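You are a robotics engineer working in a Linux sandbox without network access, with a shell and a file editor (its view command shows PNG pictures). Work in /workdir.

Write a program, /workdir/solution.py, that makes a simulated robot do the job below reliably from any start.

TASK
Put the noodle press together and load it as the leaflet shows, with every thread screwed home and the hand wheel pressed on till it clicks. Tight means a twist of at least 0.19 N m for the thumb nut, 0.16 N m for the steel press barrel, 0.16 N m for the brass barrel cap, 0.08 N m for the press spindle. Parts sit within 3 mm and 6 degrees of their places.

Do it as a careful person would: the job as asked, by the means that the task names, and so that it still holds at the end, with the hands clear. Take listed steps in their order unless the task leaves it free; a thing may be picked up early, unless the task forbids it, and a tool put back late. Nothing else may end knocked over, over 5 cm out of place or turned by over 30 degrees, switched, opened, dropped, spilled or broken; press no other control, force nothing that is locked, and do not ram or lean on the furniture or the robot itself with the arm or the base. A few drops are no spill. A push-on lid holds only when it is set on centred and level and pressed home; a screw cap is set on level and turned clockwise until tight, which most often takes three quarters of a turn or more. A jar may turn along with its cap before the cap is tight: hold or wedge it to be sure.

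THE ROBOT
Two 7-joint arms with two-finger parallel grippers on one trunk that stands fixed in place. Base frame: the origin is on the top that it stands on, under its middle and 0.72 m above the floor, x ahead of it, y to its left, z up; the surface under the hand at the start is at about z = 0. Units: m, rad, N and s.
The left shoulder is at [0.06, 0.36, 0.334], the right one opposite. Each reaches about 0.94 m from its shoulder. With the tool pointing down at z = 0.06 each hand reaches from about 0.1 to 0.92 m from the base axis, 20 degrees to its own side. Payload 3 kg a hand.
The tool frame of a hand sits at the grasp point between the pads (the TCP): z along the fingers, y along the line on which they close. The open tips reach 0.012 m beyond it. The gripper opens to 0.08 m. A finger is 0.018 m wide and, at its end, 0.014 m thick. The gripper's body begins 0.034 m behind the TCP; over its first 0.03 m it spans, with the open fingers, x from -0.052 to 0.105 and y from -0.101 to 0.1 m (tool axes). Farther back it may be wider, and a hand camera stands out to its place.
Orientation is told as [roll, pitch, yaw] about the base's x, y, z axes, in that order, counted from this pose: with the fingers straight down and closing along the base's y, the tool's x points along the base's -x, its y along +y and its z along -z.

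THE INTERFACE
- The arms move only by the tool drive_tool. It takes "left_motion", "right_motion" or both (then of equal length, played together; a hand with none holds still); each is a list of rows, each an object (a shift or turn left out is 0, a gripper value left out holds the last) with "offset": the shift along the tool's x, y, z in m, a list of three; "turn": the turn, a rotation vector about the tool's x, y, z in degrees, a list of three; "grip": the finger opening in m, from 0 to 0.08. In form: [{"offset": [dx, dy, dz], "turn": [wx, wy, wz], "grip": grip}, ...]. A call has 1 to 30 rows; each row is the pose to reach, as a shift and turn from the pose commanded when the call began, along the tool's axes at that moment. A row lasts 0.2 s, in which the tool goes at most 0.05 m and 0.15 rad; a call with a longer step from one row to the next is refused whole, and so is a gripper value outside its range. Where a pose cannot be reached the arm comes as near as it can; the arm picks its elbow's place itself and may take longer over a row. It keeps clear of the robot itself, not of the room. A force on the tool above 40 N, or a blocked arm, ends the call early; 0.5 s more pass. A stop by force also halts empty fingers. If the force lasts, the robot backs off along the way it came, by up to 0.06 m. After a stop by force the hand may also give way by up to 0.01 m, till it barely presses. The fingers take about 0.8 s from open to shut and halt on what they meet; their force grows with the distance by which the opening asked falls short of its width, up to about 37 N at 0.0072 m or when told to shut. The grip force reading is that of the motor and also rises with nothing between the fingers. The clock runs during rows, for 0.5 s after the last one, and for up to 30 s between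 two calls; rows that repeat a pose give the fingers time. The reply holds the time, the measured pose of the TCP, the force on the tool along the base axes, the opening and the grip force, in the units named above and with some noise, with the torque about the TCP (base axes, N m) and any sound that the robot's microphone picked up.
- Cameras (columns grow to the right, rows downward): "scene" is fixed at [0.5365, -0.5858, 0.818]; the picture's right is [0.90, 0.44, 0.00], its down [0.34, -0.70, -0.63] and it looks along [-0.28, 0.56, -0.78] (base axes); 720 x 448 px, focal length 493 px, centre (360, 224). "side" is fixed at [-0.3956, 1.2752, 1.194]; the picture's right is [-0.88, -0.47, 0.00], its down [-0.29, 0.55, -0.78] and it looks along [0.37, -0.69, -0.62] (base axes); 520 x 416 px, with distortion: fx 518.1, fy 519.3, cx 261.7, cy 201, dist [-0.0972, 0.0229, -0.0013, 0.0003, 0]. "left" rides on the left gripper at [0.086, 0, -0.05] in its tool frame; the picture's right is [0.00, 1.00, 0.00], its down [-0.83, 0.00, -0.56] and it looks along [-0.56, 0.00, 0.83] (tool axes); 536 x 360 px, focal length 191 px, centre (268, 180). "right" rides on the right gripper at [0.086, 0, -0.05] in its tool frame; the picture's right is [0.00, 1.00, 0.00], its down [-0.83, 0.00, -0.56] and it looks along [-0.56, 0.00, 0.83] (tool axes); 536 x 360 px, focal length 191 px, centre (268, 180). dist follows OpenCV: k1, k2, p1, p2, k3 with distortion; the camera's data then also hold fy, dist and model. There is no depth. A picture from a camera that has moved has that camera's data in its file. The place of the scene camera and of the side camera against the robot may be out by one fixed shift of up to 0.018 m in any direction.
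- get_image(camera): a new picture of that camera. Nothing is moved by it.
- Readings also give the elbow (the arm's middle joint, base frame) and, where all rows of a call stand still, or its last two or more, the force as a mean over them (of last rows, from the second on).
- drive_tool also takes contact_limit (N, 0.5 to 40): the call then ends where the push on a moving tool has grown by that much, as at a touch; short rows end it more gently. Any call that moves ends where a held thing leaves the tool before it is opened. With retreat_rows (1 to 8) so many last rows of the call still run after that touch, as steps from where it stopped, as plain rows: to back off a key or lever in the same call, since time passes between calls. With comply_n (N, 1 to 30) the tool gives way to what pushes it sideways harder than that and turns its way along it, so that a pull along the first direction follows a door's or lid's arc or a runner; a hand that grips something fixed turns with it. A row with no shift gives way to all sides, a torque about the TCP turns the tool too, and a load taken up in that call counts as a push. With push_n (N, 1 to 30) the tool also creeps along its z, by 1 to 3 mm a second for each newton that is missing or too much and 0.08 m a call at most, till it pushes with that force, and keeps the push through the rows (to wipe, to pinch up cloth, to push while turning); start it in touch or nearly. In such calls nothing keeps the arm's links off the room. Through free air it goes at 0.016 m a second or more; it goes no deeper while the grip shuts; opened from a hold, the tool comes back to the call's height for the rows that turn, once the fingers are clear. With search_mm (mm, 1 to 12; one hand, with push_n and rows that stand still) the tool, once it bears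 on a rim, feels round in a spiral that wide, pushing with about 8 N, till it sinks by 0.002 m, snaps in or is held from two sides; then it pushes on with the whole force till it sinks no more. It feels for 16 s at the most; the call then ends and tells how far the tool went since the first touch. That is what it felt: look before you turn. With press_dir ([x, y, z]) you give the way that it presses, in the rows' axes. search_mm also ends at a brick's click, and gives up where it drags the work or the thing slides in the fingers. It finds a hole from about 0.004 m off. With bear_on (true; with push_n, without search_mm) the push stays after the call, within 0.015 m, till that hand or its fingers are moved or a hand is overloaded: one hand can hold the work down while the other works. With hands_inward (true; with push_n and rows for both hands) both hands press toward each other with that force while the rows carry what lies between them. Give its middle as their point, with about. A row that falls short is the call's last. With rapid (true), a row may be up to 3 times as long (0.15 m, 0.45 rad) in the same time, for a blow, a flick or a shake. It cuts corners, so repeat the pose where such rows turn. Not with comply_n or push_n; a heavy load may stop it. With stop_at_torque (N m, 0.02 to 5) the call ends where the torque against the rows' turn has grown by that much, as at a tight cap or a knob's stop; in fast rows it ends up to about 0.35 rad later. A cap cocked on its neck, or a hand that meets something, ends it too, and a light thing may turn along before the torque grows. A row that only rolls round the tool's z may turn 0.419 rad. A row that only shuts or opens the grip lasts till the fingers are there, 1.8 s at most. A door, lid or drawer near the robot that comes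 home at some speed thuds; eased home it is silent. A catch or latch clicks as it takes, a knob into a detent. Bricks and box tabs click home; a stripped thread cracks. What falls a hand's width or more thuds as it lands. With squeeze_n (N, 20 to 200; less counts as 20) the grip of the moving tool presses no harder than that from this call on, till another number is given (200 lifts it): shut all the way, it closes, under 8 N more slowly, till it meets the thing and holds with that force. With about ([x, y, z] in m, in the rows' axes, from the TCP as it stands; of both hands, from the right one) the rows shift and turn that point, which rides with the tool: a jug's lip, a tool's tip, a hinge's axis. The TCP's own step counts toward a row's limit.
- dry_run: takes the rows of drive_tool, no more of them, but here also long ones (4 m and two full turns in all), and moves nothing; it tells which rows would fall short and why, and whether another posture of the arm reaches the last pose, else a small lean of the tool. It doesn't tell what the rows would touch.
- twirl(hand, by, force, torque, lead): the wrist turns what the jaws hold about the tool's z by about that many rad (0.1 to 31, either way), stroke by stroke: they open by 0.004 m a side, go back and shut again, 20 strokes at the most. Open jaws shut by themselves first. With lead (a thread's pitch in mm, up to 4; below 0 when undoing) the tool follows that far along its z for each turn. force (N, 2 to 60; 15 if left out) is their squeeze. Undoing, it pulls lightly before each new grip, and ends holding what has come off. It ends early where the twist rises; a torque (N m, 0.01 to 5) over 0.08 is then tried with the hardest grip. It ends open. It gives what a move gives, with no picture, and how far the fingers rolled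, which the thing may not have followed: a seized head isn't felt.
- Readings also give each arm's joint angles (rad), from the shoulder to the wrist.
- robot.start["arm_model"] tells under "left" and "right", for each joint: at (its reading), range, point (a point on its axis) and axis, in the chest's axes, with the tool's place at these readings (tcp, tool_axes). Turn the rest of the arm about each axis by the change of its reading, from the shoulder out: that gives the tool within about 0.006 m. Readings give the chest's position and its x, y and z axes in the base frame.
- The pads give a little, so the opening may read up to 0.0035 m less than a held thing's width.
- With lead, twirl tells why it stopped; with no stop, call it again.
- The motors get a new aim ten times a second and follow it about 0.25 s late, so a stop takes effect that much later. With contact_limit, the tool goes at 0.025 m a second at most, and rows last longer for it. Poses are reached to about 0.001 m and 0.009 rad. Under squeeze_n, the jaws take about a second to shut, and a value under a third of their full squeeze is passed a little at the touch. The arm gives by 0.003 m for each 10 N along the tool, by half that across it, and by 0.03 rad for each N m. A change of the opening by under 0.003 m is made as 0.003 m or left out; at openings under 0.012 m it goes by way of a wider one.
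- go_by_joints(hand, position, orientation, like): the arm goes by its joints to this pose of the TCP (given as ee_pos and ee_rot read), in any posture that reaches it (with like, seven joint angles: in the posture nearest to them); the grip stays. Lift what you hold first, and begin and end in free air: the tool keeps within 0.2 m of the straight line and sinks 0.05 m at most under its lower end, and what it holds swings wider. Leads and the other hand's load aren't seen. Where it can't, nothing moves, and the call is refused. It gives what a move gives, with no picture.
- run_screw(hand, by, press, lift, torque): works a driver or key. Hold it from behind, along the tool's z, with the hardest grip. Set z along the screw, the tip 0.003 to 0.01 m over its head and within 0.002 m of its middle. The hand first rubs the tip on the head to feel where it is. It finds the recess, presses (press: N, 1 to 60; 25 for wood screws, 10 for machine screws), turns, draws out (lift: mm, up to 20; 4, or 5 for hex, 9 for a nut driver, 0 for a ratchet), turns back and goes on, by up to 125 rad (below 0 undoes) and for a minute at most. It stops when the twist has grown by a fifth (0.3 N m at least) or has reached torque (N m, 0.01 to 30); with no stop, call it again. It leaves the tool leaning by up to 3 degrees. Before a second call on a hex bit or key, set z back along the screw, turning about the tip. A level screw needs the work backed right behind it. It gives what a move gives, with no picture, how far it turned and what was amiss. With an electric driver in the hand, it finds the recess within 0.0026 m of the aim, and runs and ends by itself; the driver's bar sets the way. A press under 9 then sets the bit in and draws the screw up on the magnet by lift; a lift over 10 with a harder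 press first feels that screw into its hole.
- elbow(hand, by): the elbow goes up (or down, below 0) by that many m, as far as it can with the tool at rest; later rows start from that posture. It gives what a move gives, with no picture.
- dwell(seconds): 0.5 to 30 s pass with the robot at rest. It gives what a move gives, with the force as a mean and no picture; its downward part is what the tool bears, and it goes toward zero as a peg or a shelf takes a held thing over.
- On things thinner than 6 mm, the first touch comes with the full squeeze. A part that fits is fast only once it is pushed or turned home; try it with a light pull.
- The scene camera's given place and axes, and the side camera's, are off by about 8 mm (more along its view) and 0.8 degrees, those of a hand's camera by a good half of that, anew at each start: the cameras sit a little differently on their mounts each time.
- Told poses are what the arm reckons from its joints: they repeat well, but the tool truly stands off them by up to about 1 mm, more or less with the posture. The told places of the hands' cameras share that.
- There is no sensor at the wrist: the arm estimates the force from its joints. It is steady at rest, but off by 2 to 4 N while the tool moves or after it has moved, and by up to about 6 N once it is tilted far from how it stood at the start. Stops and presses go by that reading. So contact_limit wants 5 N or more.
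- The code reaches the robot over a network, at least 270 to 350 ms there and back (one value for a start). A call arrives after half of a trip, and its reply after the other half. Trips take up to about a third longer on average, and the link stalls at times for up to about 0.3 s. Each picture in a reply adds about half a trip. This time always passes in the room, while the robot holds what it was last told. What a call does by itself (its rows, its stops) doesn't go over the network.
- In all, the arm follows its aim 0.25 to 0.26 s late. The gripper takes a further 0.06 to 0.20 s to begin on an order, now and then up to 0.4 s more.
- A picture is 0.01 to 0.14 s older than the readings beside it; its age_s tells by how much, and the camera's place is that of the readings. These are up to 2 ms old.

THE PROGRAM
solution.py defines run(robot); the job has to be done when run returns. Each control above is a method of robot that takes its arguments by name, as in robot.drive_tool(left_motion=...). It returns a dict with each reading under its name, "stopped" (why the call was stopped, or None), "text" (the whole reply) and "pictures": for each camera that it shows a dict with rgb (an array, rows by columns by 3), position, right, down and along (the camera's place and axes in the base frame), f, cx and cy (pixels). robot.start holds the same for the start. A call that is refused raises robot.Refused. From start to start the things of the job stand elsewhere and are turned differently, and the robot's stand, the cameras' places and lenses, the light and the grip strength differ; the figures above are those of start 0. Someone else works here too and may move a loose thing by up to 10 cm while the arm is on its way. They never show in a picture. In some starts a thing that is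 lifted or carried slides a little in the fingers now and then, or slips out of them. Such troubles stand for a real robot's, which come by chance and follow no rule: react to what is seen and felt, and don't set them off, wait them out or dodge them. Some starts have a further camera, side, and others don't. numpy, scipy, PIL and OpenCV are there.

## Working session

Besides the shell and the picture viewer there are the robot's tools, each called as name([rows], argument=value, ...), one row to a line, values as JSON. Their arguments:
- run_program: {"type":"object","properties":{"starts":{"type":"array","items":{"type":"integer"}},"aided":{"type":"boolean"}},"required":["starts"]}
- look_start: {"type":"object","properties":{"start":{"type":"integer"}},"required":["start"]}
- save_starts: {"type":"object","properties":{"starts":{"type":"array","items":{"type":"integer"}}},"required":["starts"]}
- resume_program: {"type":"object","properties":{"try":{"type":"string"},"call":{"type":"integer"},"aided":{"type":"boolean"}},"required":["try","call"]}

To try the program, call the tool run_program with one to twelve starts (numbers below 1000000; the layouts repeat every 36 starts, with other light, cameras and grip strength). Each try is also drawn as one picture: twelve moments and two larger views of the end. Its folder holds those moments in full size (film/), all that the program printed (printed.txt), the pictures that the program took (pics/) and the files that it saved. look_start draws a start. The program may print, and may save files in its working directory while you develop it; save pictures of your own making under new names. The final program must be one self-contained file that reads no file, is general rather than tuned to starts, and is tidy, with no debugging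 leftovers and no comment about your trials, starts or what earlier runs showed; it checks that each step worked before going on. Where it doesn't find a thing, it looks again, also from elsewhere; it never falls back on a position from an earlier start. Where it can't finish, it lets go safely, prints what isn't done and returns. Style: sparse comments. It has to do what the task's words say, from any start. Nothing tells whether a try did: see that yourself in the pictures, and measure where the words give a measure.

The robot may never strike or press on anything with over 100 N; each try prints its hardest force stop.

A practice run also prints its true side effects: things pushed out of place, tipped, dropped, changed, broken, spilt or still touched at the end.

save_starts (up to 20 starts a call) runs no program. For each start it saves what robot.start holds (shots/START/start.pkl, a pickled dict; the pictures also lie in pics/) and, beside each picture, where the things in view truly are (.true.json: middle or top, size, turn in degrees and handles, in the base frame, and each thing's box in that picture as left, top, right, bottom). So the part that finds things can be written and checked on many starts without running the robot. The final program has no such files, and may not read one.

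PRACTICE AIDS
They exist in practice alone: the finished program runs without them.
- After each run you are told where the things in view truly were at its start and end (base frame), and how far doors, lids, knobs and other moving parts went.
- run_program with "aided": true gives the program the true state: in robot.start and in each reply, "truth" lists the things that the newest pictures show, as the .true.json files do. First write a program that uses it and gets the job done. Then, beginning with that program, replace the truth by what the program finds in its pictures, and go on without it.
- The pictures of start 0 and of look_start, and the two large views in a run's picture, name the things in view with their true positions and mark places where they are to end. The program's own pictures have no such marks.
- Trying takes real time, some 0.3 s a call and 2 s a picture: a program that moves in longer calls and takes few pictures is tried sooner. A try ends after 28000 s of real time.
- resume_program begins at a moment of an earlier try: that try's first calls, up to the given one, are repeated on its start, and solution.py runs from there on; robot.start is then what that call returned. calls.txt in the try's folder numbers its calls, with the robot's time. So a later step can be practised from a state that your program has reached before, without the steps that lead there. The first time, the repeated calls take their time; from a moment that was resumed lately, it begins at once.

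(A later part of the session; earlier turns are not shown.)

```bash
cd /workdir; cat dev/job.py
```

```text
# For each part: the height and width at which it is gripped; the heights of its foot above what carries it when it
# first can touch, when it is let go and when it is home; and for a thread its pitch in mm and the twist to give it.
Part = namedtuple('Part', 'title grip width support entry stop home pitch twist', defaults=(0, 0))
PARTS = {
    'dish': Part('catch dish', 0.024, 0.0065, 'base', 0.0132, 0.01, 0.01),
    'leg': Part('leg', 0.057, 0.014, 'base', 0.03, 0.01, 0.01),
    'bridge': Part('bridge', 0.023, 0.051, 'base', 0.0955, 0.074, 0.074),
    'nut': Part('thumb nut', 0.0145, 0.026, 'bridge', 0.0215, 0.0175, 0.0095, 1.25, 0.28),
    'die': Part('die', 0.0145, 0.044, 'bridge', 0.0195, 0.0175, 0.0095),
    'ring': Part('seal ring', 0.015, 0.0055, 'bridge', 0.0195, 0.0175, 0.0175),
    'barrel': Part('barrel', 0.052, 0.045, 'bridge', 0.0195, 0.0166, 0.012, 1.5, 0.26),
    'dough': Part('dough', 0.034, 0.034, 'barrel', 0.064, 0.045, 0.0065),
    'piston': Part('piston', 0.0265, 0.016, 'barrel', 0.064, 0.052, 0.04),
    'cap': Part('barrel cap', 0.0145, 0.054, 'barrel', 0.064, 0.0583, 0.0542, 1.5, 0.26),
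    'spindle': Part('spindle', 0.046, 0.024, 'cap', 0.026, 0.0203, 0.0105, 2.5, 0.13),
    'wheel': Part('hand wheel', 0.0145, 0.053, 'cap', 0.0695, 0.06, 0.0581),
}
STEPS = (('dish', 0), ('leg', -1), ('leg', 1), ('bridge', 0), ('nut', -1), ('nut', 1), ('die', 0), ('ring', 0),
         ('barrel', 0), ('dough', 0), ('piston', 0), ('cap', 0), ('spindle', 0), ('wheel', 0))
# Parts that are pinched by their wall: its radius and slant. Parts of another width below some height: both of these.
WALLS = {'dish': (0.044, 0.47), 'ring': (0.0198, 0)}
WAISTS = {'spindle': (0.033, 0.0114), 'piston': (0.021, 0.036), 'barrel': (0.035, 0.058)}
SOFT = {'dough': (0.035, 0.032)}
TILTS = (0, 0.3, -0.4, 0.5, 0.7, 0.85, 1.0)
PLAY = 0.011
PATIENCE = 8


def raised(thing):
    return thing.p[2] > 0.0075 and thing.tilt < 0.55


def tips(R):
    """How far the finger tips reach below the TCP."""
    return abs(R[2]) @ [0.011, 0.02, 0.0135]


def pinch(part, p, R):
    """Where fingers that close at a pose meet a part, in its own axes: the middle, the faces' normal and the width."""
    spec, at, across = PARTS[part.name], (p - part.p) @ part.R, R[:, 1] @ part.R
    if abs(across[2]) > 0.8:
        length = part.shape[-1].high[2]
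        return length / 2 * UP, np.sign(across[2]) * UP, length
    across = unit(across * (abs(across) == abs(across).max() if part.name == 'leg' else [1, 1, 0]))
    if part.name in WALLS:
        (radius, slant), side = WALLS[part.name], np.sign(at @ across)
        return side * radius * across + spec.grip * UP, across * np.cos(slant) - side * UP * np.sin(slant), spec.width
    height, width = WAISTS.get(part.name, (-1, 0))
    return at[2] * UP, across, width if at[2] < height else spec.width


def settled(part, p, R):
    """The place and axes, in the tool's, that a part takes when the fingers close on it."""
    middle, normal, _ = pinch(part, p, R)
    axes = Rotation.from_rotvec(np.cross(R.T @ part.R @ normal, [0, 1, 0])).as_matrix() @ R.T @ part.R
    return R.T @ (part.at(middle) - p) * [1, 0, 1] - axes @ middle, axes


def grasps(part, tilts):
    """The hand's poses round a part, for some tilts about the line on which the fingers close, each with its drawback."""
    spec, step = PARTS[part.name], {'piston': 0.012, 'bridge': 0.0085}.get(part.name, 0)
    heading = np.arctan2(part.axis[1], part.axis[0])
    for tilt in tilts:
        lowest = 0.001 + tips(turn(1, tilt))
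        if part.name in WALLS:
            radius, slant = WALLS[part.name]
            for yaw, side, less in product(CIRCLE[::2], (-1, 1), (0, 0.12, 0.32) if slant else (0,)):
                R = part.R @ down(yaw)
                wall = part.at([0, 0, max(spec.grip, lowest)]) + side * R[:, 1] * (radius - 0.009 * less)
                yield wall, lean(side * R[:, 1], slant - less) @ R @ turn(1, tilt), 1.5 * abs(tilt) + 4 * less
        elif not part.lying:
            inverted = part.axis[2] < 0
            p = part.at([0, 0, 0.008 if inverted else max(spec.grip, lowest + step)])
            for yaw in CIRCLE[::6 if part.name == 'leg' else 1]:
                yield np.r_[p[:2], max(p[2], lowest)], part.R @ turn(1, np.pi * inverted) @ down(yaw) @ turn(1, tilt), 1.5 * abs(tilt)
        else:
            places = (((0.042, 0, 0), (0.048, 0, 2), (0.022, 0, 3), (0.0295, np.pi / 2, 3)) if part.name == 'spindle' else
                      ((0.008 if part.tilt > 2 else max(spec.grip, 0.0175 + step), 0, 0),))
            for (along, across, drawback), flip in product(places, (0, np.pi)):
                p = part.at([0, 0, along])
                yield np.r_[p[:2], max(p[2], lowest + 0.001)], down(heading + across + flip) @ turn(1, tilt), drawback + 0.5 * abs(tilt)


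class Job(Bench):
    """Builds the press, one part after another."""

    def __init__(self, robot):
        super().__init__(robot)
        self.done, self.side, self.goal, self.tight, self.fast = [], 0, None, False, False

    def seat(self, part, height):
        """The part as it would stand over its place in the press."""
        support = self.named(PARTS[part.name].support)
        return Thing(part.name, support.at([self.side * SPAN, 0, height]), turn(2, support.yaw))

    def offset(self, part):
        """How far a part is from its home: sideways and upward."""
        away = part.p - self.seat(part, PARTS[part.name].home).p
        return np.linalg.norm(away[:2]), away[2]

    def placings(self, arm, part, hold, goal):
        """The ranked ways in which a hand with some hold on a part can bring it to a goal.

        A part that the hand cannot hold quite as it is to rest is set down on one edge and left to tip.
        """
        spec, seating, ranked = PARTS[part.name], raised(goal), []
        own = turn(2, -np.arctan2(hold[1][2, 1], hold[1][2, 0]) * goal.lying)
        exact, cloud = goal.R @ own @ hold[1].T, goal.cloud()
        width = pinch(Thing(part.name, *hold), np.zeros(3), np.eye(3))[2]
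        slant = np.arccos(min(-exact[2, 2], 1))
        most = 0.33 if part.name == 'dish' else 0 if seating or part.name == 'leg' else 0.24
        for slack in sorted({min(slant, most * f) for f in (0, 0.4, 0.7, 1)}):
            tip = lean(exact[:, 2], slack) if slack else np.eye(3)
            edge = cloud[(cloud @ tip[2]).argmin()]
            p, R = edge + tip @ (goal.p - exact @ hold[0] - edge), tip @ exact
            drop = 0 if seating else max(tips(R) - p[2], 0)
            if drop < 0.006 and slant - slack < (0.14 if seating and part.name not in ('spindle', 'dish') else 1.05):
                above = spec.entry - spec.stop + 0.03 if seating else 0.04
                yaws = (0,) if goal.lying else CIRCLE[::{'leg': 6, 'bridge': 12}.get(part.name, 1)]
                options = [[(goal.p + turn(2, yaw) @ (p - goal.p) + (z + drop) * UP, turn(2, yaw) @ R) for z in (above, 0.003)] for yaw in yaws]
                ranked += [(cost + 6 * slack + 300 * drop, q, poses) for cost, q, poses in self.rank(arm, options, self.blocks(part), width + PLAY)]
            if ranked and min(x[0] for x in ranked) < 3:
                break
        return ranked

    def takings(self, part, goal, tilts):
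        """The cost of the best way to move a part to a goal, the arm for it and its ranked grasps."""
        best, blocks = (np.inf, None, []), self.blocks(part)
        for arm in self.arms:
            onward, ranked = {}, []
            for p, R, drawback in grasps(part, tilts):
                hold = settled(part, p, R)
                kind = tuple(np.round(np.r_[10 * hold[0], hold[1].ravel() if part.name == 'bridge' else hold[1][:, 2]], 2))
                if onward.get(kind) == np.inf:
                    continue
                for cost, q, poses in self.rank(arm, [[(p + 0.05 * UP, R), (p, R)]], blocks, pinch(part, p, R)[2] + PLAY):
                    if kind not in onward:
                        onward[kind] = min([x[0] for x in self.placings(arm, part, hold, goal)], default=np.inf)
                    ranked += [(cost + onward[kind] + drawback, q, poses)] * bool(onward[kind] < np.inf)
            cost = min([x[0] for x in ranked], default=np.inf) + 0.3 * (arm is not self.active)
            best = min(best, (cost, arm, ranked), key=lambda x: x[0])
        return best

    def direct(self, part):
        """As takings, for the way from where a part is straight to its seat."""
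        tilts = (0,) if part.tilt < 0.55 else (0.45, 0.6, 0.75) if part.name == 'spindle' else ()
        return self.takings(part, self.seat(part, PARTS[part.name].stop), tilts)

    def spots(self, part, tilt):
        """Free places on the table for a part at some tilt, each with the cost of going on from there."""
        base, out = self.named('base'), []
        points = np.array([(x, y, 0.004) for x in np.arange(0.12, 0.5, 0.02) for y in base.p[1] + np.arange(-0.4, 0.41, 0.02)])
        room = clearance(self.blocks(part), points[:, None], np.ptp(part.cloud(), axis=0).max() / 2)
        worth = np.minimum(room, 0.045) - 0.1 * np.linalg.norm(points - [0.3, base.p[1] / 3, 0], axis=1)
        worth[(room < 0.012) | (np.linalg.norm(points - part.p, axis=1) < 0.05) & (part is not self.active.held)] = -1
        kept = part.p, part.R
        for _ in range(6):
            if worth.max() > -1:
                point = points[worth.argmax()] * [1, 1, 0]
                worth[np.linalg.norm(points - point, axis=1) < 0.08] = -1
                for yaw in CIRCLE[::3] if 0 < tilt < 180 else CIRCLE[:12:4] if part.name in ANGULAR else (0,):
                    goal = resting(part.name, point, tilt, yaw)
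                    part.p, part.R = goal.p, goal.R
                    if tilt == 0 or part.name == 'spindle':
                        out.append((self.direct(part)[0], goal))
                    else:
                        out.append((self.takings(part, resting(part.name, point), (0.85, -0.4, 1.0))[0] + 4 if tilt < 115 else 18, goal))
        part.p, part.R = kept
        return sorted([x for x in out if x[0] < np.inf], key=lambda x: x[0])

    @staticmethod
    def rests(part):
        """The tilts at which a part may be put down on its way, the nearest to its seat first."""
        side = LIES.get(part.name, (0,))[0]
        return (side,) if part.name == 'spindle' else (0,) if part.tilt < 0.55 else (0, side) if part.tilt < 2 else (side, 180)

    def take(self, part, aside=False):
        """Picks a part up so that it can go to its seat, or else to a better place or rest on the table."""
        self.goal = self.seat(part, PARTS[part.name].stop) if not aside else None
        cost, arm, ranked = (np.inf, None, []) if aside else self.direct(part)
        for tilt in self.rests(part):
            for later, goal in self.spots(part, tilt) if cost > 7 and not (ranked and tilt != self.rests(part)[0]) else ():
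                if cost < max(later + 2, 7):
                    break
                way = self.takings(part, goal, TILTS)
                if max(way[0], later) + 2 < cost:
                    (_, arm, ranked), cost, self.goal = way, max(way[0], later) + 2, goal
        if not ranked:
            raise Setback('no hand can take it where it lies')
        p, R, moved = self.approach(arm, part, ranked)
        if moved:
            return
        width = pinch(part, p, R)[2]
        arm.grip(width + PLAY)
        arm.move(p + 0.025 * UP, R)
        if not arm.line(p, R, speed=0.02, contact_limit=9, rest=1):
            if arm.p[2] > p[2] + 0.003:
                arm.line(arm.p + 0.04 * UP)
                raise Setback('the fingers met something on their way down')
            arm.line(arm.p + 0.001 * UP, R)
        for opening in SOFT.get(part.name, (0,)):
            arm.grip(opening)
        if abs(arm.opening - width + 0.001) > min(0.005, width / 2):
            arm.grip(max(arm.opening, width) + PLAY)
            arm.line(arm.p + 0.05 * UP)
            raise Setback('the fingers did not close on it')
        arm.carry(part, *settled(part, arm.p, arm.R))
        arm.move(arm.p + 0.045 * UP, speed=0.08, rest=1)
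        self.feel(arm, self.look(arm))

    def approach(self, arm, part, ranked):
        """Goes above a grasp and measures the part from there; gives the grasp anew, and whether it is much changed."""
        p, R = self.go(arm, ranked, 0.08)[1]
        before, views = Thing(part.name, part.p, part.R), self.sight(arm)
        for radius in (0.016,) if part.lying else (0.006, 0.016):
            if self.refit(part, views, radius) > 0.5:
                angle = np.arctan2(*(part.R @ before.R.T)[1::-1, 0])
                place = part.at((p - before.p) @ before.R) if part.lying else part.p + turn(2, angle) @ (p - before.p)
                return place, turn(2, angle) @ R, np.linalg.norm(place - p) > 0.006 or abs(angle) > 0.15
            part.p, part.R = before.p, before.R
        part.sure = False
        raise Setback('it was not where it had been')

    def feel(self, arm, view):
        """Measures whether the held part has slid down in the fingers, or is gone."""
        part, (x, y, z) = arm.held, view.R.T
        part.p, part.R = view.p + view.R @ arm.hold[0], view.R @ arm.hold[1]
        width, fall = pinch(part, view.p, view.R)[2], unit(y * y[2] - UP)
        steps = np.arange(-12, 31) * 0.0005
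        scores = agreement(part, [view], (), steps[:, None] * fall)
        if scores.max() > 1.25 * scores[abs(steps) < 0.0012].max() + 0.03:
            part.p = part.p + steps[scores.argmax()] * fall
            part.free = np.array([np.r_[0.001 * fall, 0, 0, 0], np.r_[0, 0, 0, 0.01 * y]])
            adjust([part], [view])
        if part.name == 'bridge':
            part.free = np.array([np.r_[0, 0, 0, 0.01 * z], np.r_[0.0002 * x, 0, 0, 0], np.r_[0.0002 * y, 0, 0, 0]])
            adjust([part], [view])
        score = likeness(part, [view])
        if score < 0.3 and (part.name in SOFT or arm.opening < width - min(0.004, 0.6 * width)):
            arm.lose()
        arm.carry(part, view.R.T @ (part.p - view.p), view.R.T @ part.R)
        return score

    def deliver(self, arm):
        """Brings the held part to its goal, or else to a free place on the table, and lets go of it there."""
        part, spec = arm.held, PARTS[arm.held.name]
        ranked = self.placings(arm, part, arm.hold, self.goal) if self.goal else []
        for tilt in (0, *LIES.get(part.name, ()))[part.name == 'spindle':]:
            for _, goal in self.spots(part, tilt) if not ranked else ():
                if not ranked:
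                    self.goal, ranked = goal, self.placings(arm, part, arm.hold, goal)
        goal, self.goal = self.goal, None
        p, R = self.go(arm, ranked)[1]
        wanted = Thing(part.name, p - 0.003 * UP + R @ arm.hold[0], R @ arm.hold[1])
        views = self.sight(arm, int(raised(goal) and part.name not in WALLS))
        self.feel(arm, views[0])
        if raised(goal):
            part.p = part.p + UP
            self.refit(self.named(spec.support), views, 0.003)
            seat = self.seat(part, spec.stop)
            wanted.moved(np.r_[seat.p - goal.p, wrap(seat.yaw - goal.yaw) * UP])
        R = wanted.R @ arm.hold[1].T
        p = wanted.p - R @ arm.hold[0]
        if raised(goal) and part.name != 'dish':
            self.insert(arm, p, R)
        else:
            arm.move(p + 0.008 * UP, R, speed=0.06, rest=1)
            arm.line(p - 0.001 * UP, R, speed=0.01, contact_limit=6, rest=1)
        if part.name == 'wheel' and raised(goal):
            self.press(arm)
        part.p, part.R = goal.p, goal.R if goal.lying or goal.tilt > 2 else turn(2, wanted.yaw)
        arm.carry(None)
        arm.grip(arm.opening + PLAY)
        self.inspect(arm, part)

    def insert(self, arm, p, R):
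        """Lowers the held part into its seat, trying beside the aim where it catches on the rim."""
        spec = PARTS[arm.held.name]
        depth, along = spec.entry - spec.stop, unit(np.cross(R[:, 1], UP))
        rings = [(0, 0)] + [(r, a) for r, angles in ((1, (0, 6, 3, 9)), (1.9, (0, 6, 2, 8, 4, 10)), (2.9, (0, 6))) for a in angles]
        for radius, angle in rings:
            aim = p + radius / 1000 * turn(2, angle * np.pi / 6) @ along
            arm.move(aim + (depth + 0.003) * UP, R, speed=0.06, rest=1)
            arm.line(aim - 0.001 * UP * (arm.held.name not in SOFT), R, speed=0.01, contact_limit=6, rest=1)
            if arm.p[2] - p[2] < min(0.55 * depth, 0.003):
                return
            arm.line(np.r_[arm.p[:2], p[2] + depth + 0.003], R, speed=0.04)
        arm.line(arm.p + 0.03 * UP)
        raise Setback('it would not go in')

    def press(self, arm):
        """Pushes the held wheel down, harder each time, until it clicks."""
        for force in (14, 22, 30):
            self.fast = 'snap' in self.sounds or 'click' in self.sounds
            if not self.fast:
                arm.play([{}] * 10, push_n=force)
        self.fast = 'snap' in self.sounds or 'click' in self.sounds

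    def inspect(self, arm, part):
        """Draws the hand back and measures where the part has come to rest."""
        spec, seated = PARTS[part.name], raised(part)
        part.sure = False
        arm.line(arm.p - 0.03 * arm.R[:, 2], speed=0.08)
        arm.line(arm.p + (0.06 if part.name == 'dough' else 0.025) * UP, grip=0.03 if part.name == 'dish' else 0.08)
        views = self.sight(arm)
        if seated:
            self.refit(self.named(spec.support), views, 0)
            part.p, part.R = self.seat(part, spec.home).p, turn(2, part.yaw)
            heights = np.arange(-0.002, spec.entry - spec.home + 0.003, 0.0005)[:, None] * UP
            part.p = part.p + heights[agreement(part, views, self.around(part), heights).argmax()]
        part.sure = self.refit(part, views, 0 if seated else 0.02 if part.lying else 0.008, seated) > 0.5

    def fasten(self, part):
        """Takes a part that sits on its thread or peg from above, and screws or presses it down."""
        spec, above = PARTS[part.name], self.offset(part)[1]
        part.R = turn(2, part.yaw)
        options = [[(p + 0.055 * UP, R), (p + 0.001 * UP, R)] for p, R, _ in grasps(part, (0,))]
        arm, ranked = self.choose(options, self.blocks(part), spec.width + PLAY)
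        p, R = part.at([0, 0, spec.grip + 0.001]), arm.R
        if arm is not self.active or R[2, 2] > -0.998 or np.linalg.norm((arm.p - p)[:2]) > 0.01:
            p, R, _ = self.approach(arm, part, ranked)
        R = down(np.arctan2(-R[1, 0], -R[0, 0]))
        arm.move(p + 0.025 * UP, R, grip=spec.width + PLAY, rest=3)
        arm.line(p, R, speed=0.02, contact_limit=9, rest=1)
        if part.name == 'wheel':
            arm.grip(0)
            self.press(arm)
            arm.grip(spec.width + PLAY)
            self.fast = self.fast or above < 0.0008
        else:
            turns = float(np.clip(above / spec.pitch * 2000 * np.pi + 6, 6, 31))
            reply = self.call('twirl', hand=arm.side, by=turns, force=15, torque=spec.twist, lead=spec.pitch)
            stopped = 'torque asked for' in (reply['stopped'] or '')
            # A thread that is tight from the first stroke on gives no rise in the twist.
            self.fast = self.tight and (stopped or above < 0.0015)
            self.tight = stopped or self.fast
        self.inspect(arm, part)

    def seek(self, part, views, low, high, least):
        """The poses, best first, at which some views show a part: on the table, the base plate or the rack."""
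        known, base = [x for x in self.things if x is not part], self.named('base')
        chart, tilts = Chart(views, low, high), (0, *LIES.get(part.name, ()))
        found = chart.find(part.name, known, tilts, 3, base.p, 0, least)
        if (base.p[:2] > np.array(low[:2]) - 0.05).all() and (base.p[:2] < np.array(high[:2]) + 0.05).all():
            plate = Chart(views, base.p - 0.1, base.p + 0.1).find(part.name, known, tilts, 2, base.p, 0.01, least)
            found += [x for x in plate if (abs((x.middle - base.p) @ base.R)[:2] < base.shape[0].high[:2]).all()]
        if part.name == 'leg':
            fixed = [x for x in known if x.name not in ('leg', 'rack') or x in self.done]
            for rack in chart.find('rack', fixed, near=base.p):
                self.things = [x for x in self.things if x.name != 'rack'] + [rack]
                found += [leg for leg in racked(rack, views) if leg.score > 0.5]
        return sorted(found, key=lambda x: -x.score)

    def hunt(self, part):
        """Looks for a part at its seat and round the place where it was last known, and then over the whole table."""
        spec, last, seen = PARTS[part.name], part.middle, []
        seat = self.seat(part, spec.home) if any(x.name == spec.support for x in self.things) else None
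        self.things = [x for x in self.things if x is not part]
        if seat and np.linalg.norm((last - seat.p)[:2]) < 0.07:
            heights = {max(spec.entry - spec.home + z, 0) for z in (-1, -0.008, 0, 0.008)}
            seen = perched(seat, heights, self.peer(seat.middle + (spec.entry - spec.home) * UP), self.around(seat))
        for wide in (False, True):
            if not seen or seen[0].score < 0.6:
                views = self.survey() if wide else self.overlook(last)
                guesses = self.seek(part, views, *(TABLE if wide else (last - 0.22, last + 0.22)), 0.35) if views else []
                for guess in guesses[:3]:
                    if not seen or seen[0].score < 0.6:
                        self.things.append(guess)
                        try:
                            views = self.peer(guess.middle)
                        finally:
                            self.things.remove(guess)
                        seen += self.seek(part, views, guess.middle - 0.12, guess.middle + 0.12, 0.5) if views else [guess]
                        if views and max([x.score for x in seen], default=0) < 0.6:
                            seen += perched(guess, (0.002, 0.01), views, self.around(guess))
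                        seen.sort(key=lambda x: -x.score)
        if not seen or seen[0].score < 0.5:
            raise Setback('it is nowhere to be seen')
        part.p, part.R, part.sure = seen[0].p, seen[0].R, True
        # Where the rack has been moved, the leg that was found may be the one that was known elsewhere.
        for twin in [x for x in self.things if x.name == part.name and x not in self.done and x.covers(part)]:
            twin.p, twin.sure = last * [1, 1, 0], False
        self.things.append(part)

    def prepare(self):
        """Gets to know the table and the cameras, and moves loose parts off the base plate."""
        for _ in range(PATIENCE):
            try:
                if not self.things:
                    self.explore()
                for arm in self.arms[::-1]:
                    self.tune(arm)
                plate = self.named('base').blocks()
                for part in [x for x in self.things if x.name in PARTS]:
                    for _ in range(4):
                        if self.active.held:
                            self.deliver(self.active)
                        elif not part.sure:
                            self.hunt(part)
                        elif clearance(plate, part.cloud(), 0) < 0.003:
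                            self.take(part, aside=True)
                return
            except Setback as setback:
                print(setback)

    def build(self, name, side):
        """Works at one part until it is home; tells whether it is."""
        spec, self.side, self.sounds = PARTS[name], side, ''
        self.tight, self.fast, setbacks = False, not spec.pitch and name != 'wheel', 0
        loose = [x for x in self.things if x.name == name and x not in self.done]
        part = min(loose, key=lambda x: self.offset(x)[0] + (not x.sure), default=Thing(name, self.named('base').p))
        part.sure = part.sure and bool(loose)
        for arm in self.arms:
            arm.failures = 0
        for _ in range(40):
            try:
                aside, above = self.offset(part)
                if self.active.held:
                    self.deliver(self.active)
                elif not part.sure:
                    self.hunt(part)
                elif aside < 0.0025 and part.tilt < 0.09 and abs(above) < 0.002 and self.fast:
                    self.done.append(part)
                    return True
                elif aside < 0.0025 and part.tilt < 0.12 and -0.003 < above < spec.stop - spec.home + 0.002 \
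                        and (spec.pitch or name == 'wheel'):
                    self.fasten(part)
                else:
                    self.take(part)
            except Setback as setback:
                print(f'{spec.title}: {setback}')
                setbacks += 1
                if setbacks > PATIENCE:
                    break
        return False

    def finish(self):
        """Sets down whatever is still held and takes both hands away."""
        for arm in sorted(self.arms, key=lambda arm: arm is not self.active):
            for _ in range(3):
                try:
                    if arm.held:
                        self.goal = None
                        self.deliver(arm)
                    self.park(arm)
                except Setback as setback:
                    print(setback)


def run(robot):
    job, steps = Job(robot), list(STEPS)
    job.prepare()
    while job.things and steps and job.build(*steps[0]):
        steps.pop(0)
    job.finish()
    print('not done: ' + ', '.join(PARTS[name].title for name, _ in steps) if steps else 'the press is built and loaded')
```

```bash
cd /workdir; cat dev/bench.py; cat dev/harness.py
```

```text
CIRCLE = np.arange(24) * np.pi / 12
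TABLE = (-0.08, -0.95), (0.7, 0.95)
FLOOR = block([0, 0, 1, 0])
FIXTURES = [block([-1, 0, 0, -0.74]), prism([[-0.112, -0.03, 0.1], [-0.112, 0.03, 0], [0.052, -0.03, 0], [0.052, 0.03, 0]]),
            prism([[x, y, 0.055] for x in (-0.055, 0.035) for y in (-0.045, 0.045)])]
UNSEEN = [block([0, 0, 1, 0.11]), block([0, 0, 1, 0.25], [-0.74, 0, 0.67, -0.318]), block([-1, 0, 0, -0.78])]
SURVEY = ((-0.9, 0.36, 0.24, 0, 0.45), (-0.1, 0.36, 0.24, 0, 0.45), (0.7, 0.36, 0.24, 0, 0.45), (1.3, 0.36, 0.24, 0, 0.45),
          (1.1, 0.42, 0.24, 3, 0), (0.6, 0.46, 0.26, 3, 0), (-0.2, 0.42, 0.26, 3, 0), (-0.9, 0.42, 0.24, 1.5, 0.2))


class Bench:
    """The robot and what it knows of the table."""

    def __init__(self, robot):
        self.robot, self.last, self.sounds = robot, robot.start, ''
        self.arms = [Arm(self, side) for side in ('left', 'right')]
        self.room, self.things, self.active, self.surveys = UNSEEN, [], None, 0

    def call(self, name, **arguments):
        try:
            self.last = getattr(self.robot, name)(**arguments)
        except self.robot.Refused as refusal:
            raise Setback(f'{name} was refused: {refusal}') from None
        self.sounds += ''.join(line for line in self.last['text'].split('\n') if line.startswith('heard'))
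        return self.last

    def ask(self, name, **arguments):
        return getattr(self.robot, name)(**arguments)['text']

    def picture(self, arm):
        return self.robot.get_image(camera=arm.side)['pictures'][arm.side]

    def look(self, arm):
        return View(self.picture(arm), arm.lens, arm.mount, arm.opening)

    def named(self, name):
        return next(thing for thing in self.things if thing.name == name)

    def around(self, thing):
        return [x for x in self.things if x is not thing and np.linalg.norm(x.middle - thing.middle) < 0.15 + 0.2 * (x.name == 'leaflet')]

    def blocks(self, *skipped):
        skipped += tuple(arm.held for arm in self.arms)
        return np.array(self.room + [b for thing in self.things if thing not in skipped for b in thing.blocks()])

    def park(self, arm):
        if np.linalg.norm(arm.p - arm.poses(PARKED)[0][0]) > 0.02 and not arm.travel(PARKED, [*self.blocks(), FLOOR]):
            raise Setback(f'the {arm.side} arm has no way to its rest')

    def rank(self, arm, options, blocks, opening):
        """(cost, posture, poses) for those lists of poses that the arm can go through with the hand clear."""
        balls, out = hand_balls(opening), []
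        for poses in options:
            p, R = (np.array(x) for x in zip(*poses))
            gap = min(hand_gap(p, R, blocks, balls).min(), 4 * hand_gap(p, R, [FLOOR], balls[balls[:, 2] < -0.03]).min() - 0.01)
            q, cost = arm.posture(poses, blocks) if gap > 0.0005 else (None, None)
            if q is not None:
                out.append((cost + 3 * max(0, 1 - gap / 0.02) ** 2 + arm.failures, q, poses))
        return sorted(out, key=lambda option: option[0])

    def choose(self, options, blocks, opening):
        """The arm that suits some options best, with its ranking of them."""
        ranked = {arm: self.rank(arm, options, blocks, opening) for arm in self.arms}
        return min(ranked.items(), key=lambda x: (x[1][0][0] if x[1] else np.inf) + 2 * (x[0] is not self.active))

    def go(self, arm, ranked, grip=None, needed=True):
        """Takes the hand to the first pose of the best option that proves to be in reach; gives that option's poses."""
        if ranked:
            self.park(arm.twin)
            self.active = arm
        for _, q, poses in sorted(ranked, key=lambda option: option[0] + 0.15 * abs(option[1] - arm.q).max())[:8]:
            if arm.travel(q, [*self.blocks(), FLOOR], poses[1:], grip):
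                return poses
        if needed:
            arm.failures += 2
            raise Setback(f'the {arm.side} arm found no way')

    def sight(self, arm, rolls=1):
        """Views from where the hand is, and from there with the hand rolled round its own axis."""
        p, R, q = arm.p, arm.R, arm.q
        arm.line(rest=1)
        views, sides, balls = [self.look(arm)], set(), np.vstack([hand_balls(arm.opening), arm.load])
        for angle in (1.6, -1.6, 1.1, -1.1, 0.7, -0.7):
            Q = q + np.linspace(0, -arm.outward * angle, 9)[:, None] * np.eye(7)[6]
            if len(sides) < rolls and (angle > 0) not in sides and arm.low[6] + 0.2 < Q[-1, 6] < arm.high[6] - 0.2 \
                    and arm.gaps(Q, [], arm.twin.q)[0].min() > 0.015 and hand_gap(*arm.poses(Q), [*self.blocks(), FLOOR], balls).min() > 0.008:
                sides.add(angle > 0)
                arm.roll(angle)
                views.append(self.look(arm))
                arm.roll(-angle)
        if sides:
            arm.move(p, R)
        return views

    def survey(self):
        """Views of the whole table from both hands, from other places each time."""
        room, self.room, views = self.room, UNSEEN, []
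        try:
            for arm in self.arms:
                self.park(arm.twin)
                shots, self.active = [], arm
                for swing, radius, z, roll, tilt in SURVEY:
                    way = -arm.outward * swing + 0.3 * np.sin(2 * self.surveys)
                    pose = arm.shoulder * [1, 1, 0] + [radius * np.cos(way), radius * np.sin(way), z], down(way - arm.outward * roll) @ turn(1, tilt)
                    q, _ = arm.posture([pose], self.blocks())
                    if q is not None and arm.travel(q, self.blocks(), grip=0.08):
                        arm.line(rest=1)
                        shots.append((self.picture(arm), arm.p, arm.R))
                if arm.mount is None:
                    arm.mount, arm.shift, arm.skew = mounting(shots)
                    arm.lens.grey = np.median([shot[0]['rgb'][:240:8, ::8] for shot in shots], axis=(0, 1, 2))
                views += [View(shot[0], arm.lens, arm.mount) for shot in shots]
        finally:
            self.room, self.surveys = room, self.surveys + 1
        return views

    def overlook(self, point):
        """Views of the table round a point, from four sides."""
        views = []
        for way in np.arange(4) * np.pi / 2:
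            options = [[(point * [1, 1, 0] + turn(2, way + aside) @ [-reach, 0, z], down(way + aside) @ turn(1, tilt))]
                       for aside in (-0.5, 0, 0.5) for z in (0.24, 0.27) for reach, tilt in ((0.03, 0), (0.1, 0), (0.12, 0.45), (0.2, 0.45))]
            if self.go(self.active, self.rank(self.active, options, self.blocks(), 0.08), 0.08, False):
                views += self.sight(self.active, 0)
        return views

    def peer(self, point):
        """Views of a point from close by."""
        for distance, tilt in ((0.08, 0), (0.1, 0.5), (0.15, 0), (0.15, 0.7)):
            hands = [down(yaw) @ turn(1, tilt) for yaw in CIRCLE[::2]]
            if self.go(*self.choose([[(point - distance * R[:, 2], R)] for R in hands], self.blocks(), 0.08), 0.08, False):
                return self.sight(self.active, 2)
        return []

    def explore(self):
        """Finds the base plate, the leaflets, the parts and the room that other things take up."""
        for arm in self.arms:
            arm.line(np.r_[min(arm.p[0], 0.58) if arm.p[2] > 0.29 else arm.p[0], arm.p[1], max(arm.p[2], 0.37)])
        for arm in sorted(self.arms, key=lambda arm: -arm.outward * arm.p[1]):
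            self.park(arm)
        views, lenses = self.survey(), [arm.lens for arm in self.arms]
        calibrate(views, lenses)
        chart = Chart(views, *TABLE)
        things = chart.find('base', [])
        if not things:
            raise Setback('the base plate was not found')
        base = things[0]
        things += chart.find('leaflet', things, count=4, least=0.6)
        for name in ('rack', 'bridge', 'dish', 'ring', 'cap', 'die', 'nut', 'wheel', 'piston', 'dough', 'barrel', 'spindle'):
            things += chart.find(name, things, LIES[name] if name == 'spindle' else (0,), 1 + (name == 'nut'), base.p)
            if name in ('dish', 'barrel'):
                adjust([x for x in things if x.name != 'leaflet'], views, lenses=lenses)
        things += [leg for rack in things if rack.name == 'rack' for leg in racked(rack, views)[:2]]
        chart = Chart(views, (-0.08, base.p[1] - 0.62), (0.7, base.p[1] + 0.62))
        beyond = [block([0, 0, 1, 0.11], [0, -side, 0, -0.62 - side * base.p[1]]) for side in (-1, 1)]
        self.things, self.room = things, FIXTURES + beyond + chart.clutter(things)

    def tune(self, arm):
        """Measures the camera's place on the hand more finely, from close above the base plate or a large part."""
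        for target in [x for x in self.things if x.name in ('base', 'bridge', 'dish', 'cap') and not arm.lens.tuned]:
            options = [[(target.p + z * UP, down(yaw)) for z in (0.15, 0.075)] for yaw in CIRCLE]
            ranked = [(cost + abs(q[6] + 0.8), q, poses) for cost, q, poses in self.rank(arm, options, self.blocks(), 0.08) if cost < 4]
            views = []
            for pose in self.go(arm, ranked, 0.08, False) or ():
                arm.move(*pose)
                views += self.sight(arm, 2)
            if views:
                near = [x for x in self.things if x.name not in ('leaflet', 'spindle') and np.linalg.norm(x.p - target.p) < 0.3]
                adjust(near, views, [x for x in self.things if x.name in ('leaflet', 'barrel')], (4, 3, 2, 1.5, 1.5), [arm.lens])
                arm.lens.tuned = True
                return

    def refit(self, thing, views, radius=0.004, tips=False):
        """Corrects a thing's pose from views of it; gives its likeness there."""
        others, turning = self.around(thing), thing.lying or thing.name in ANGULAR
        if radius:
            thing.free = ON_TABLE if turning else ON_TABLE[:2]
            search(thing, views, radius, np.arange(-0.4, 0.41, 0.05) if thing.lying else np.arange(-3, 4) * 0.03 if turning else (0,), others)
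        free = [np.r_[0.003 * axis, 0, 0, 0] for axis in np.eye(3)[:2]] + [np.r_[0, 0, 0.001 * (len(views) > 1) + 1e-5, 0, 0, 0]]
        free += [np.r_[0, 0, 0, 0.05 * UP]] * bool(turning)
        if thing.lying:
            free += [np.r_[0, 0, 0, 0.03 * unit(np.cross(thing.axis, UP))]]
        elif tips:
            free += [np.r_[0, 0, 0, 0.02 * axis] for axis in np.eye(3)[:2]]
        thing.free = np.array(free)
        adjust([thing], views, others)
        return likeness(thing, views, others)


# ---- dev harness (not part of the final program)
import pickle as _pk, sys as _sys, time as _tm, traceback as _tb
np.set_printoptions(precision=1, suppress=True, linewidth=220)
_LOG = open('log.txt', 'w')
_S = dict(n=0, truth={}, job=None, part=None, states=[])
_NAMES = {'leg': 'press leg', 'dish': 'green catch dish', 'bridge': 'blue press bridge', 'die': 'pierced brass die', 'ring': 'red seal ring',
          'dough': 'rice dough plug', 'piston': 'wooden piston', 'nut': 'thumb nut', 'barrel': 'steel press barrel', 'cap': 'brass barrel cap',
          'spindle': 'press spindle', 'wheel': 'black hand wheel', 'rack': 'leg rack'}


def _log(*a):
    j = _S['job']
    _LOG.write('%4d %6.1f ' % (_S['n'], j.last['t'] if j else 0) + ' '.join(str(x) for x in a) + '\n'); _LOG.flush()


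def _desc(t):
    s = '%s p%s yaw %.1f tilt %.1f' % (t.name, t.p * 1000, np.degrees(t.yaw), np.degrees(np.arccos(np.clip(t.axis[2], -1, 1))))
    c = [x for x in _S.get('seen', []) if x['name'] == _NAMES.get(t.name)]
    if c:
        x = min(c, key=lambda x: np.linalg.norm(np.array(x['centre']) - t.middle))
        s += ' TRUE c%s foot %.0f yaw %s tilt %s' % (np.array(x['centre']) * 1000, x['foot_top_z'][0] * 1000, x['yaw'], x.get('tilt'))
    return s


class _Spy:
    def __init__(s, r): s.r, s.start, s.Refused = r, r.start, r.Refused

    def __getattr__(s, name):
        def f(**k):
            _S['n'] += 1
            try:
                out = getattr(s.r, name)(**k)
            except s.Refused as e:
                _log(name, 'REFUSED', e); raise
            if out.get('truth'): _S['seen'] = out['truth']['things'] if isinstance(out['truth'], dict) else out['truth']
            if name == 'get_image':
                _S['pic'] = _S.get('pic', -1) + 1
            elif name == 'dry_run':
                if 'every row is in reach' not in out['text']: _log('  dry', out['text'][:260].replace('\n', ' '))
            else:
                h = k.get('hand') or ('left' if 'left_motion' in k else 'right')
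                who = [x.name for x in _tb.extract_stack()[:-1] if x.name not in ('call', 'play', 'drive', 'line', 'move', '<genexpr>', '_newline', 'f')][-1]
                extra = ' '.join(x for x in out['text'].split('\n') if x.startswith(('heard', 'stopped', 'note')) or 'short' in x or 'rolled' in x)
                _log('  ', who, h[0], np.array(out[h + '_ee_pos']) * 1000, np.round(np.degrees(out[h + '_ee_rot'])), 'F', np.array(out[h + '_wrist_force']), 'open %.1f %.0fN' % (out[h + '_opening'] * 1000, out[h + '_gripper_force']),
                     'q', np.array(out[h + '_joint angles']) if who == 'travel' else '', {a: b for a, b in k.items() if 'motion' not in a and a != 'hand'} or '', extra[:300] or out['stopped'] or '')
            return out
        return f


def _wrap(cls, name, before=None, after=None):
    old = getattr(cls, name)

    def new(self, *a, **k):
        if before: before(self, *a, **k)
        r = old(self, *a, **k)
        if after: after(self, r, *a, **k)
        return r
    setattr(cls, name, new)


def _state(j, tag, views=()):
    _S['states'].append(dict(tag=tag, n=_S['n'], things=[(t.name, t.p.copy(), t.R.copy()) for t in j.things], seen=_S.get('seen'),
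                             views=[(v.n, v.side, v.open) for v in views], room=j.room if tag == 'explore' else None,
                             arms={a.side: dict(error=a.lens.error.copy(), grey=a.lens.grey, mount=a.mount, shift=a.shift, skew=a.skew, hold=a.hold, held=a.held and a.held.name) for a in j.arms}))
    if len(_S['states']) % 10 == 0: _pk.dump(_S['states'], open('states.pkl', 'wb'))


def _tag(j, v, arm):
    v.n, v.side, v.open = _S['pic'], arm.side, arm.opening


_wrap(Bench, 'look', after=_tag)
_wrap(Bench, 'explore', after=lambda j, r: (_state(j, 'explore'), [_log('found', _desc(t), '%.2f' % t.score) for t in j.things], _log('lens', [a.lens.error * 1000 for a in j.arms])))
_wrap(Bench, 'tune', after=lambda j, r, arm: _log('tuned', arm.side, arm.lens.error * 1000, _desc(j.named('base'))))
_wrap(Bench, 'refit', before=lambda j, t, views, *a, **k: _state(j, 'refit ' + t.name, views), after=lambda j, r, t, views, *a, **k: _log('refit %.2f' % r, _desc(t), 'views', [v.n for v in views]))
_wrap(Bench, 'hunt', before=lambda j, t: _log('HUNT', _desc(t)), after=lambda j, r, t: _log('hunted', _desc(t)))
_wrap(Job, 'feel', before=lambda j, arm, view: (_state(j, 'feel', [view]), _S.update(h=arm.hold)),
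      after=lambda j, r, arm, view: _log('feel %.2f' % r, 'moved', (arm.hold[0] - _S['h'][0]) * 1000, Rotation.from_matrix(arm.hold[1] @ _S['h'][1].T).as_rotvec(degrees=True), _desc(arm.held), 'view', view.n))
_wrap(Job, 'take', before=lambda j, t, **k: _log('TAKE', _desc(t)), after=lambda j, r, t, **k: _log('took with', j.active.side, 'goal', j.goal.p * 1000, 'hold', j.active.hold[0] * 1000))
_wrap(Job, 'fasten', before=lambda j, t: _log('FASTEN', _desc(t), np.array(j.offset(t)) * 1000))
_wrap(Job, 'build', before=lambda j, *a: _log('=== BUILD', a, 'cpu %.0f' % _tm.process_time()))
_line = Arm.line


def _newline(a, p=None, R=None, *x, **k):
    r = _line(a, p, R, *x, **k)
    if p is not None: _LOG.write('                 miss %s %.1f mrad\n' % ((a.p - p) * 1000, 0 if R is None else angle_between(a.R, R) * 1000))
    return r


Arm.line = _newline
_print = print


def print(*a):
    _log('!!!', *a); _print('%d' % _S['n'], *[str(x)[:110] for x in a])


_init = Bench.__init__


def _newinit(self, robot):
    _init(self, robot); _S['job'] = self


Bench.__init__ = _newinit
_run = run


def run(robot):
    try:
        _run(_Spy(robot))
    except Exception:
        _log(_tb.format_exc()); _print(_tb.format_exc()[-600:])
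    _pk.dump(_S['states'], open('states.pkl', 'wb'))
    import resource
    _print('t %.0f cpu %.0f rss %d' % (_S['job'].last['t'], _tm.process_time(), resource.getrusage(0).ru_maxrss / 1000))
```

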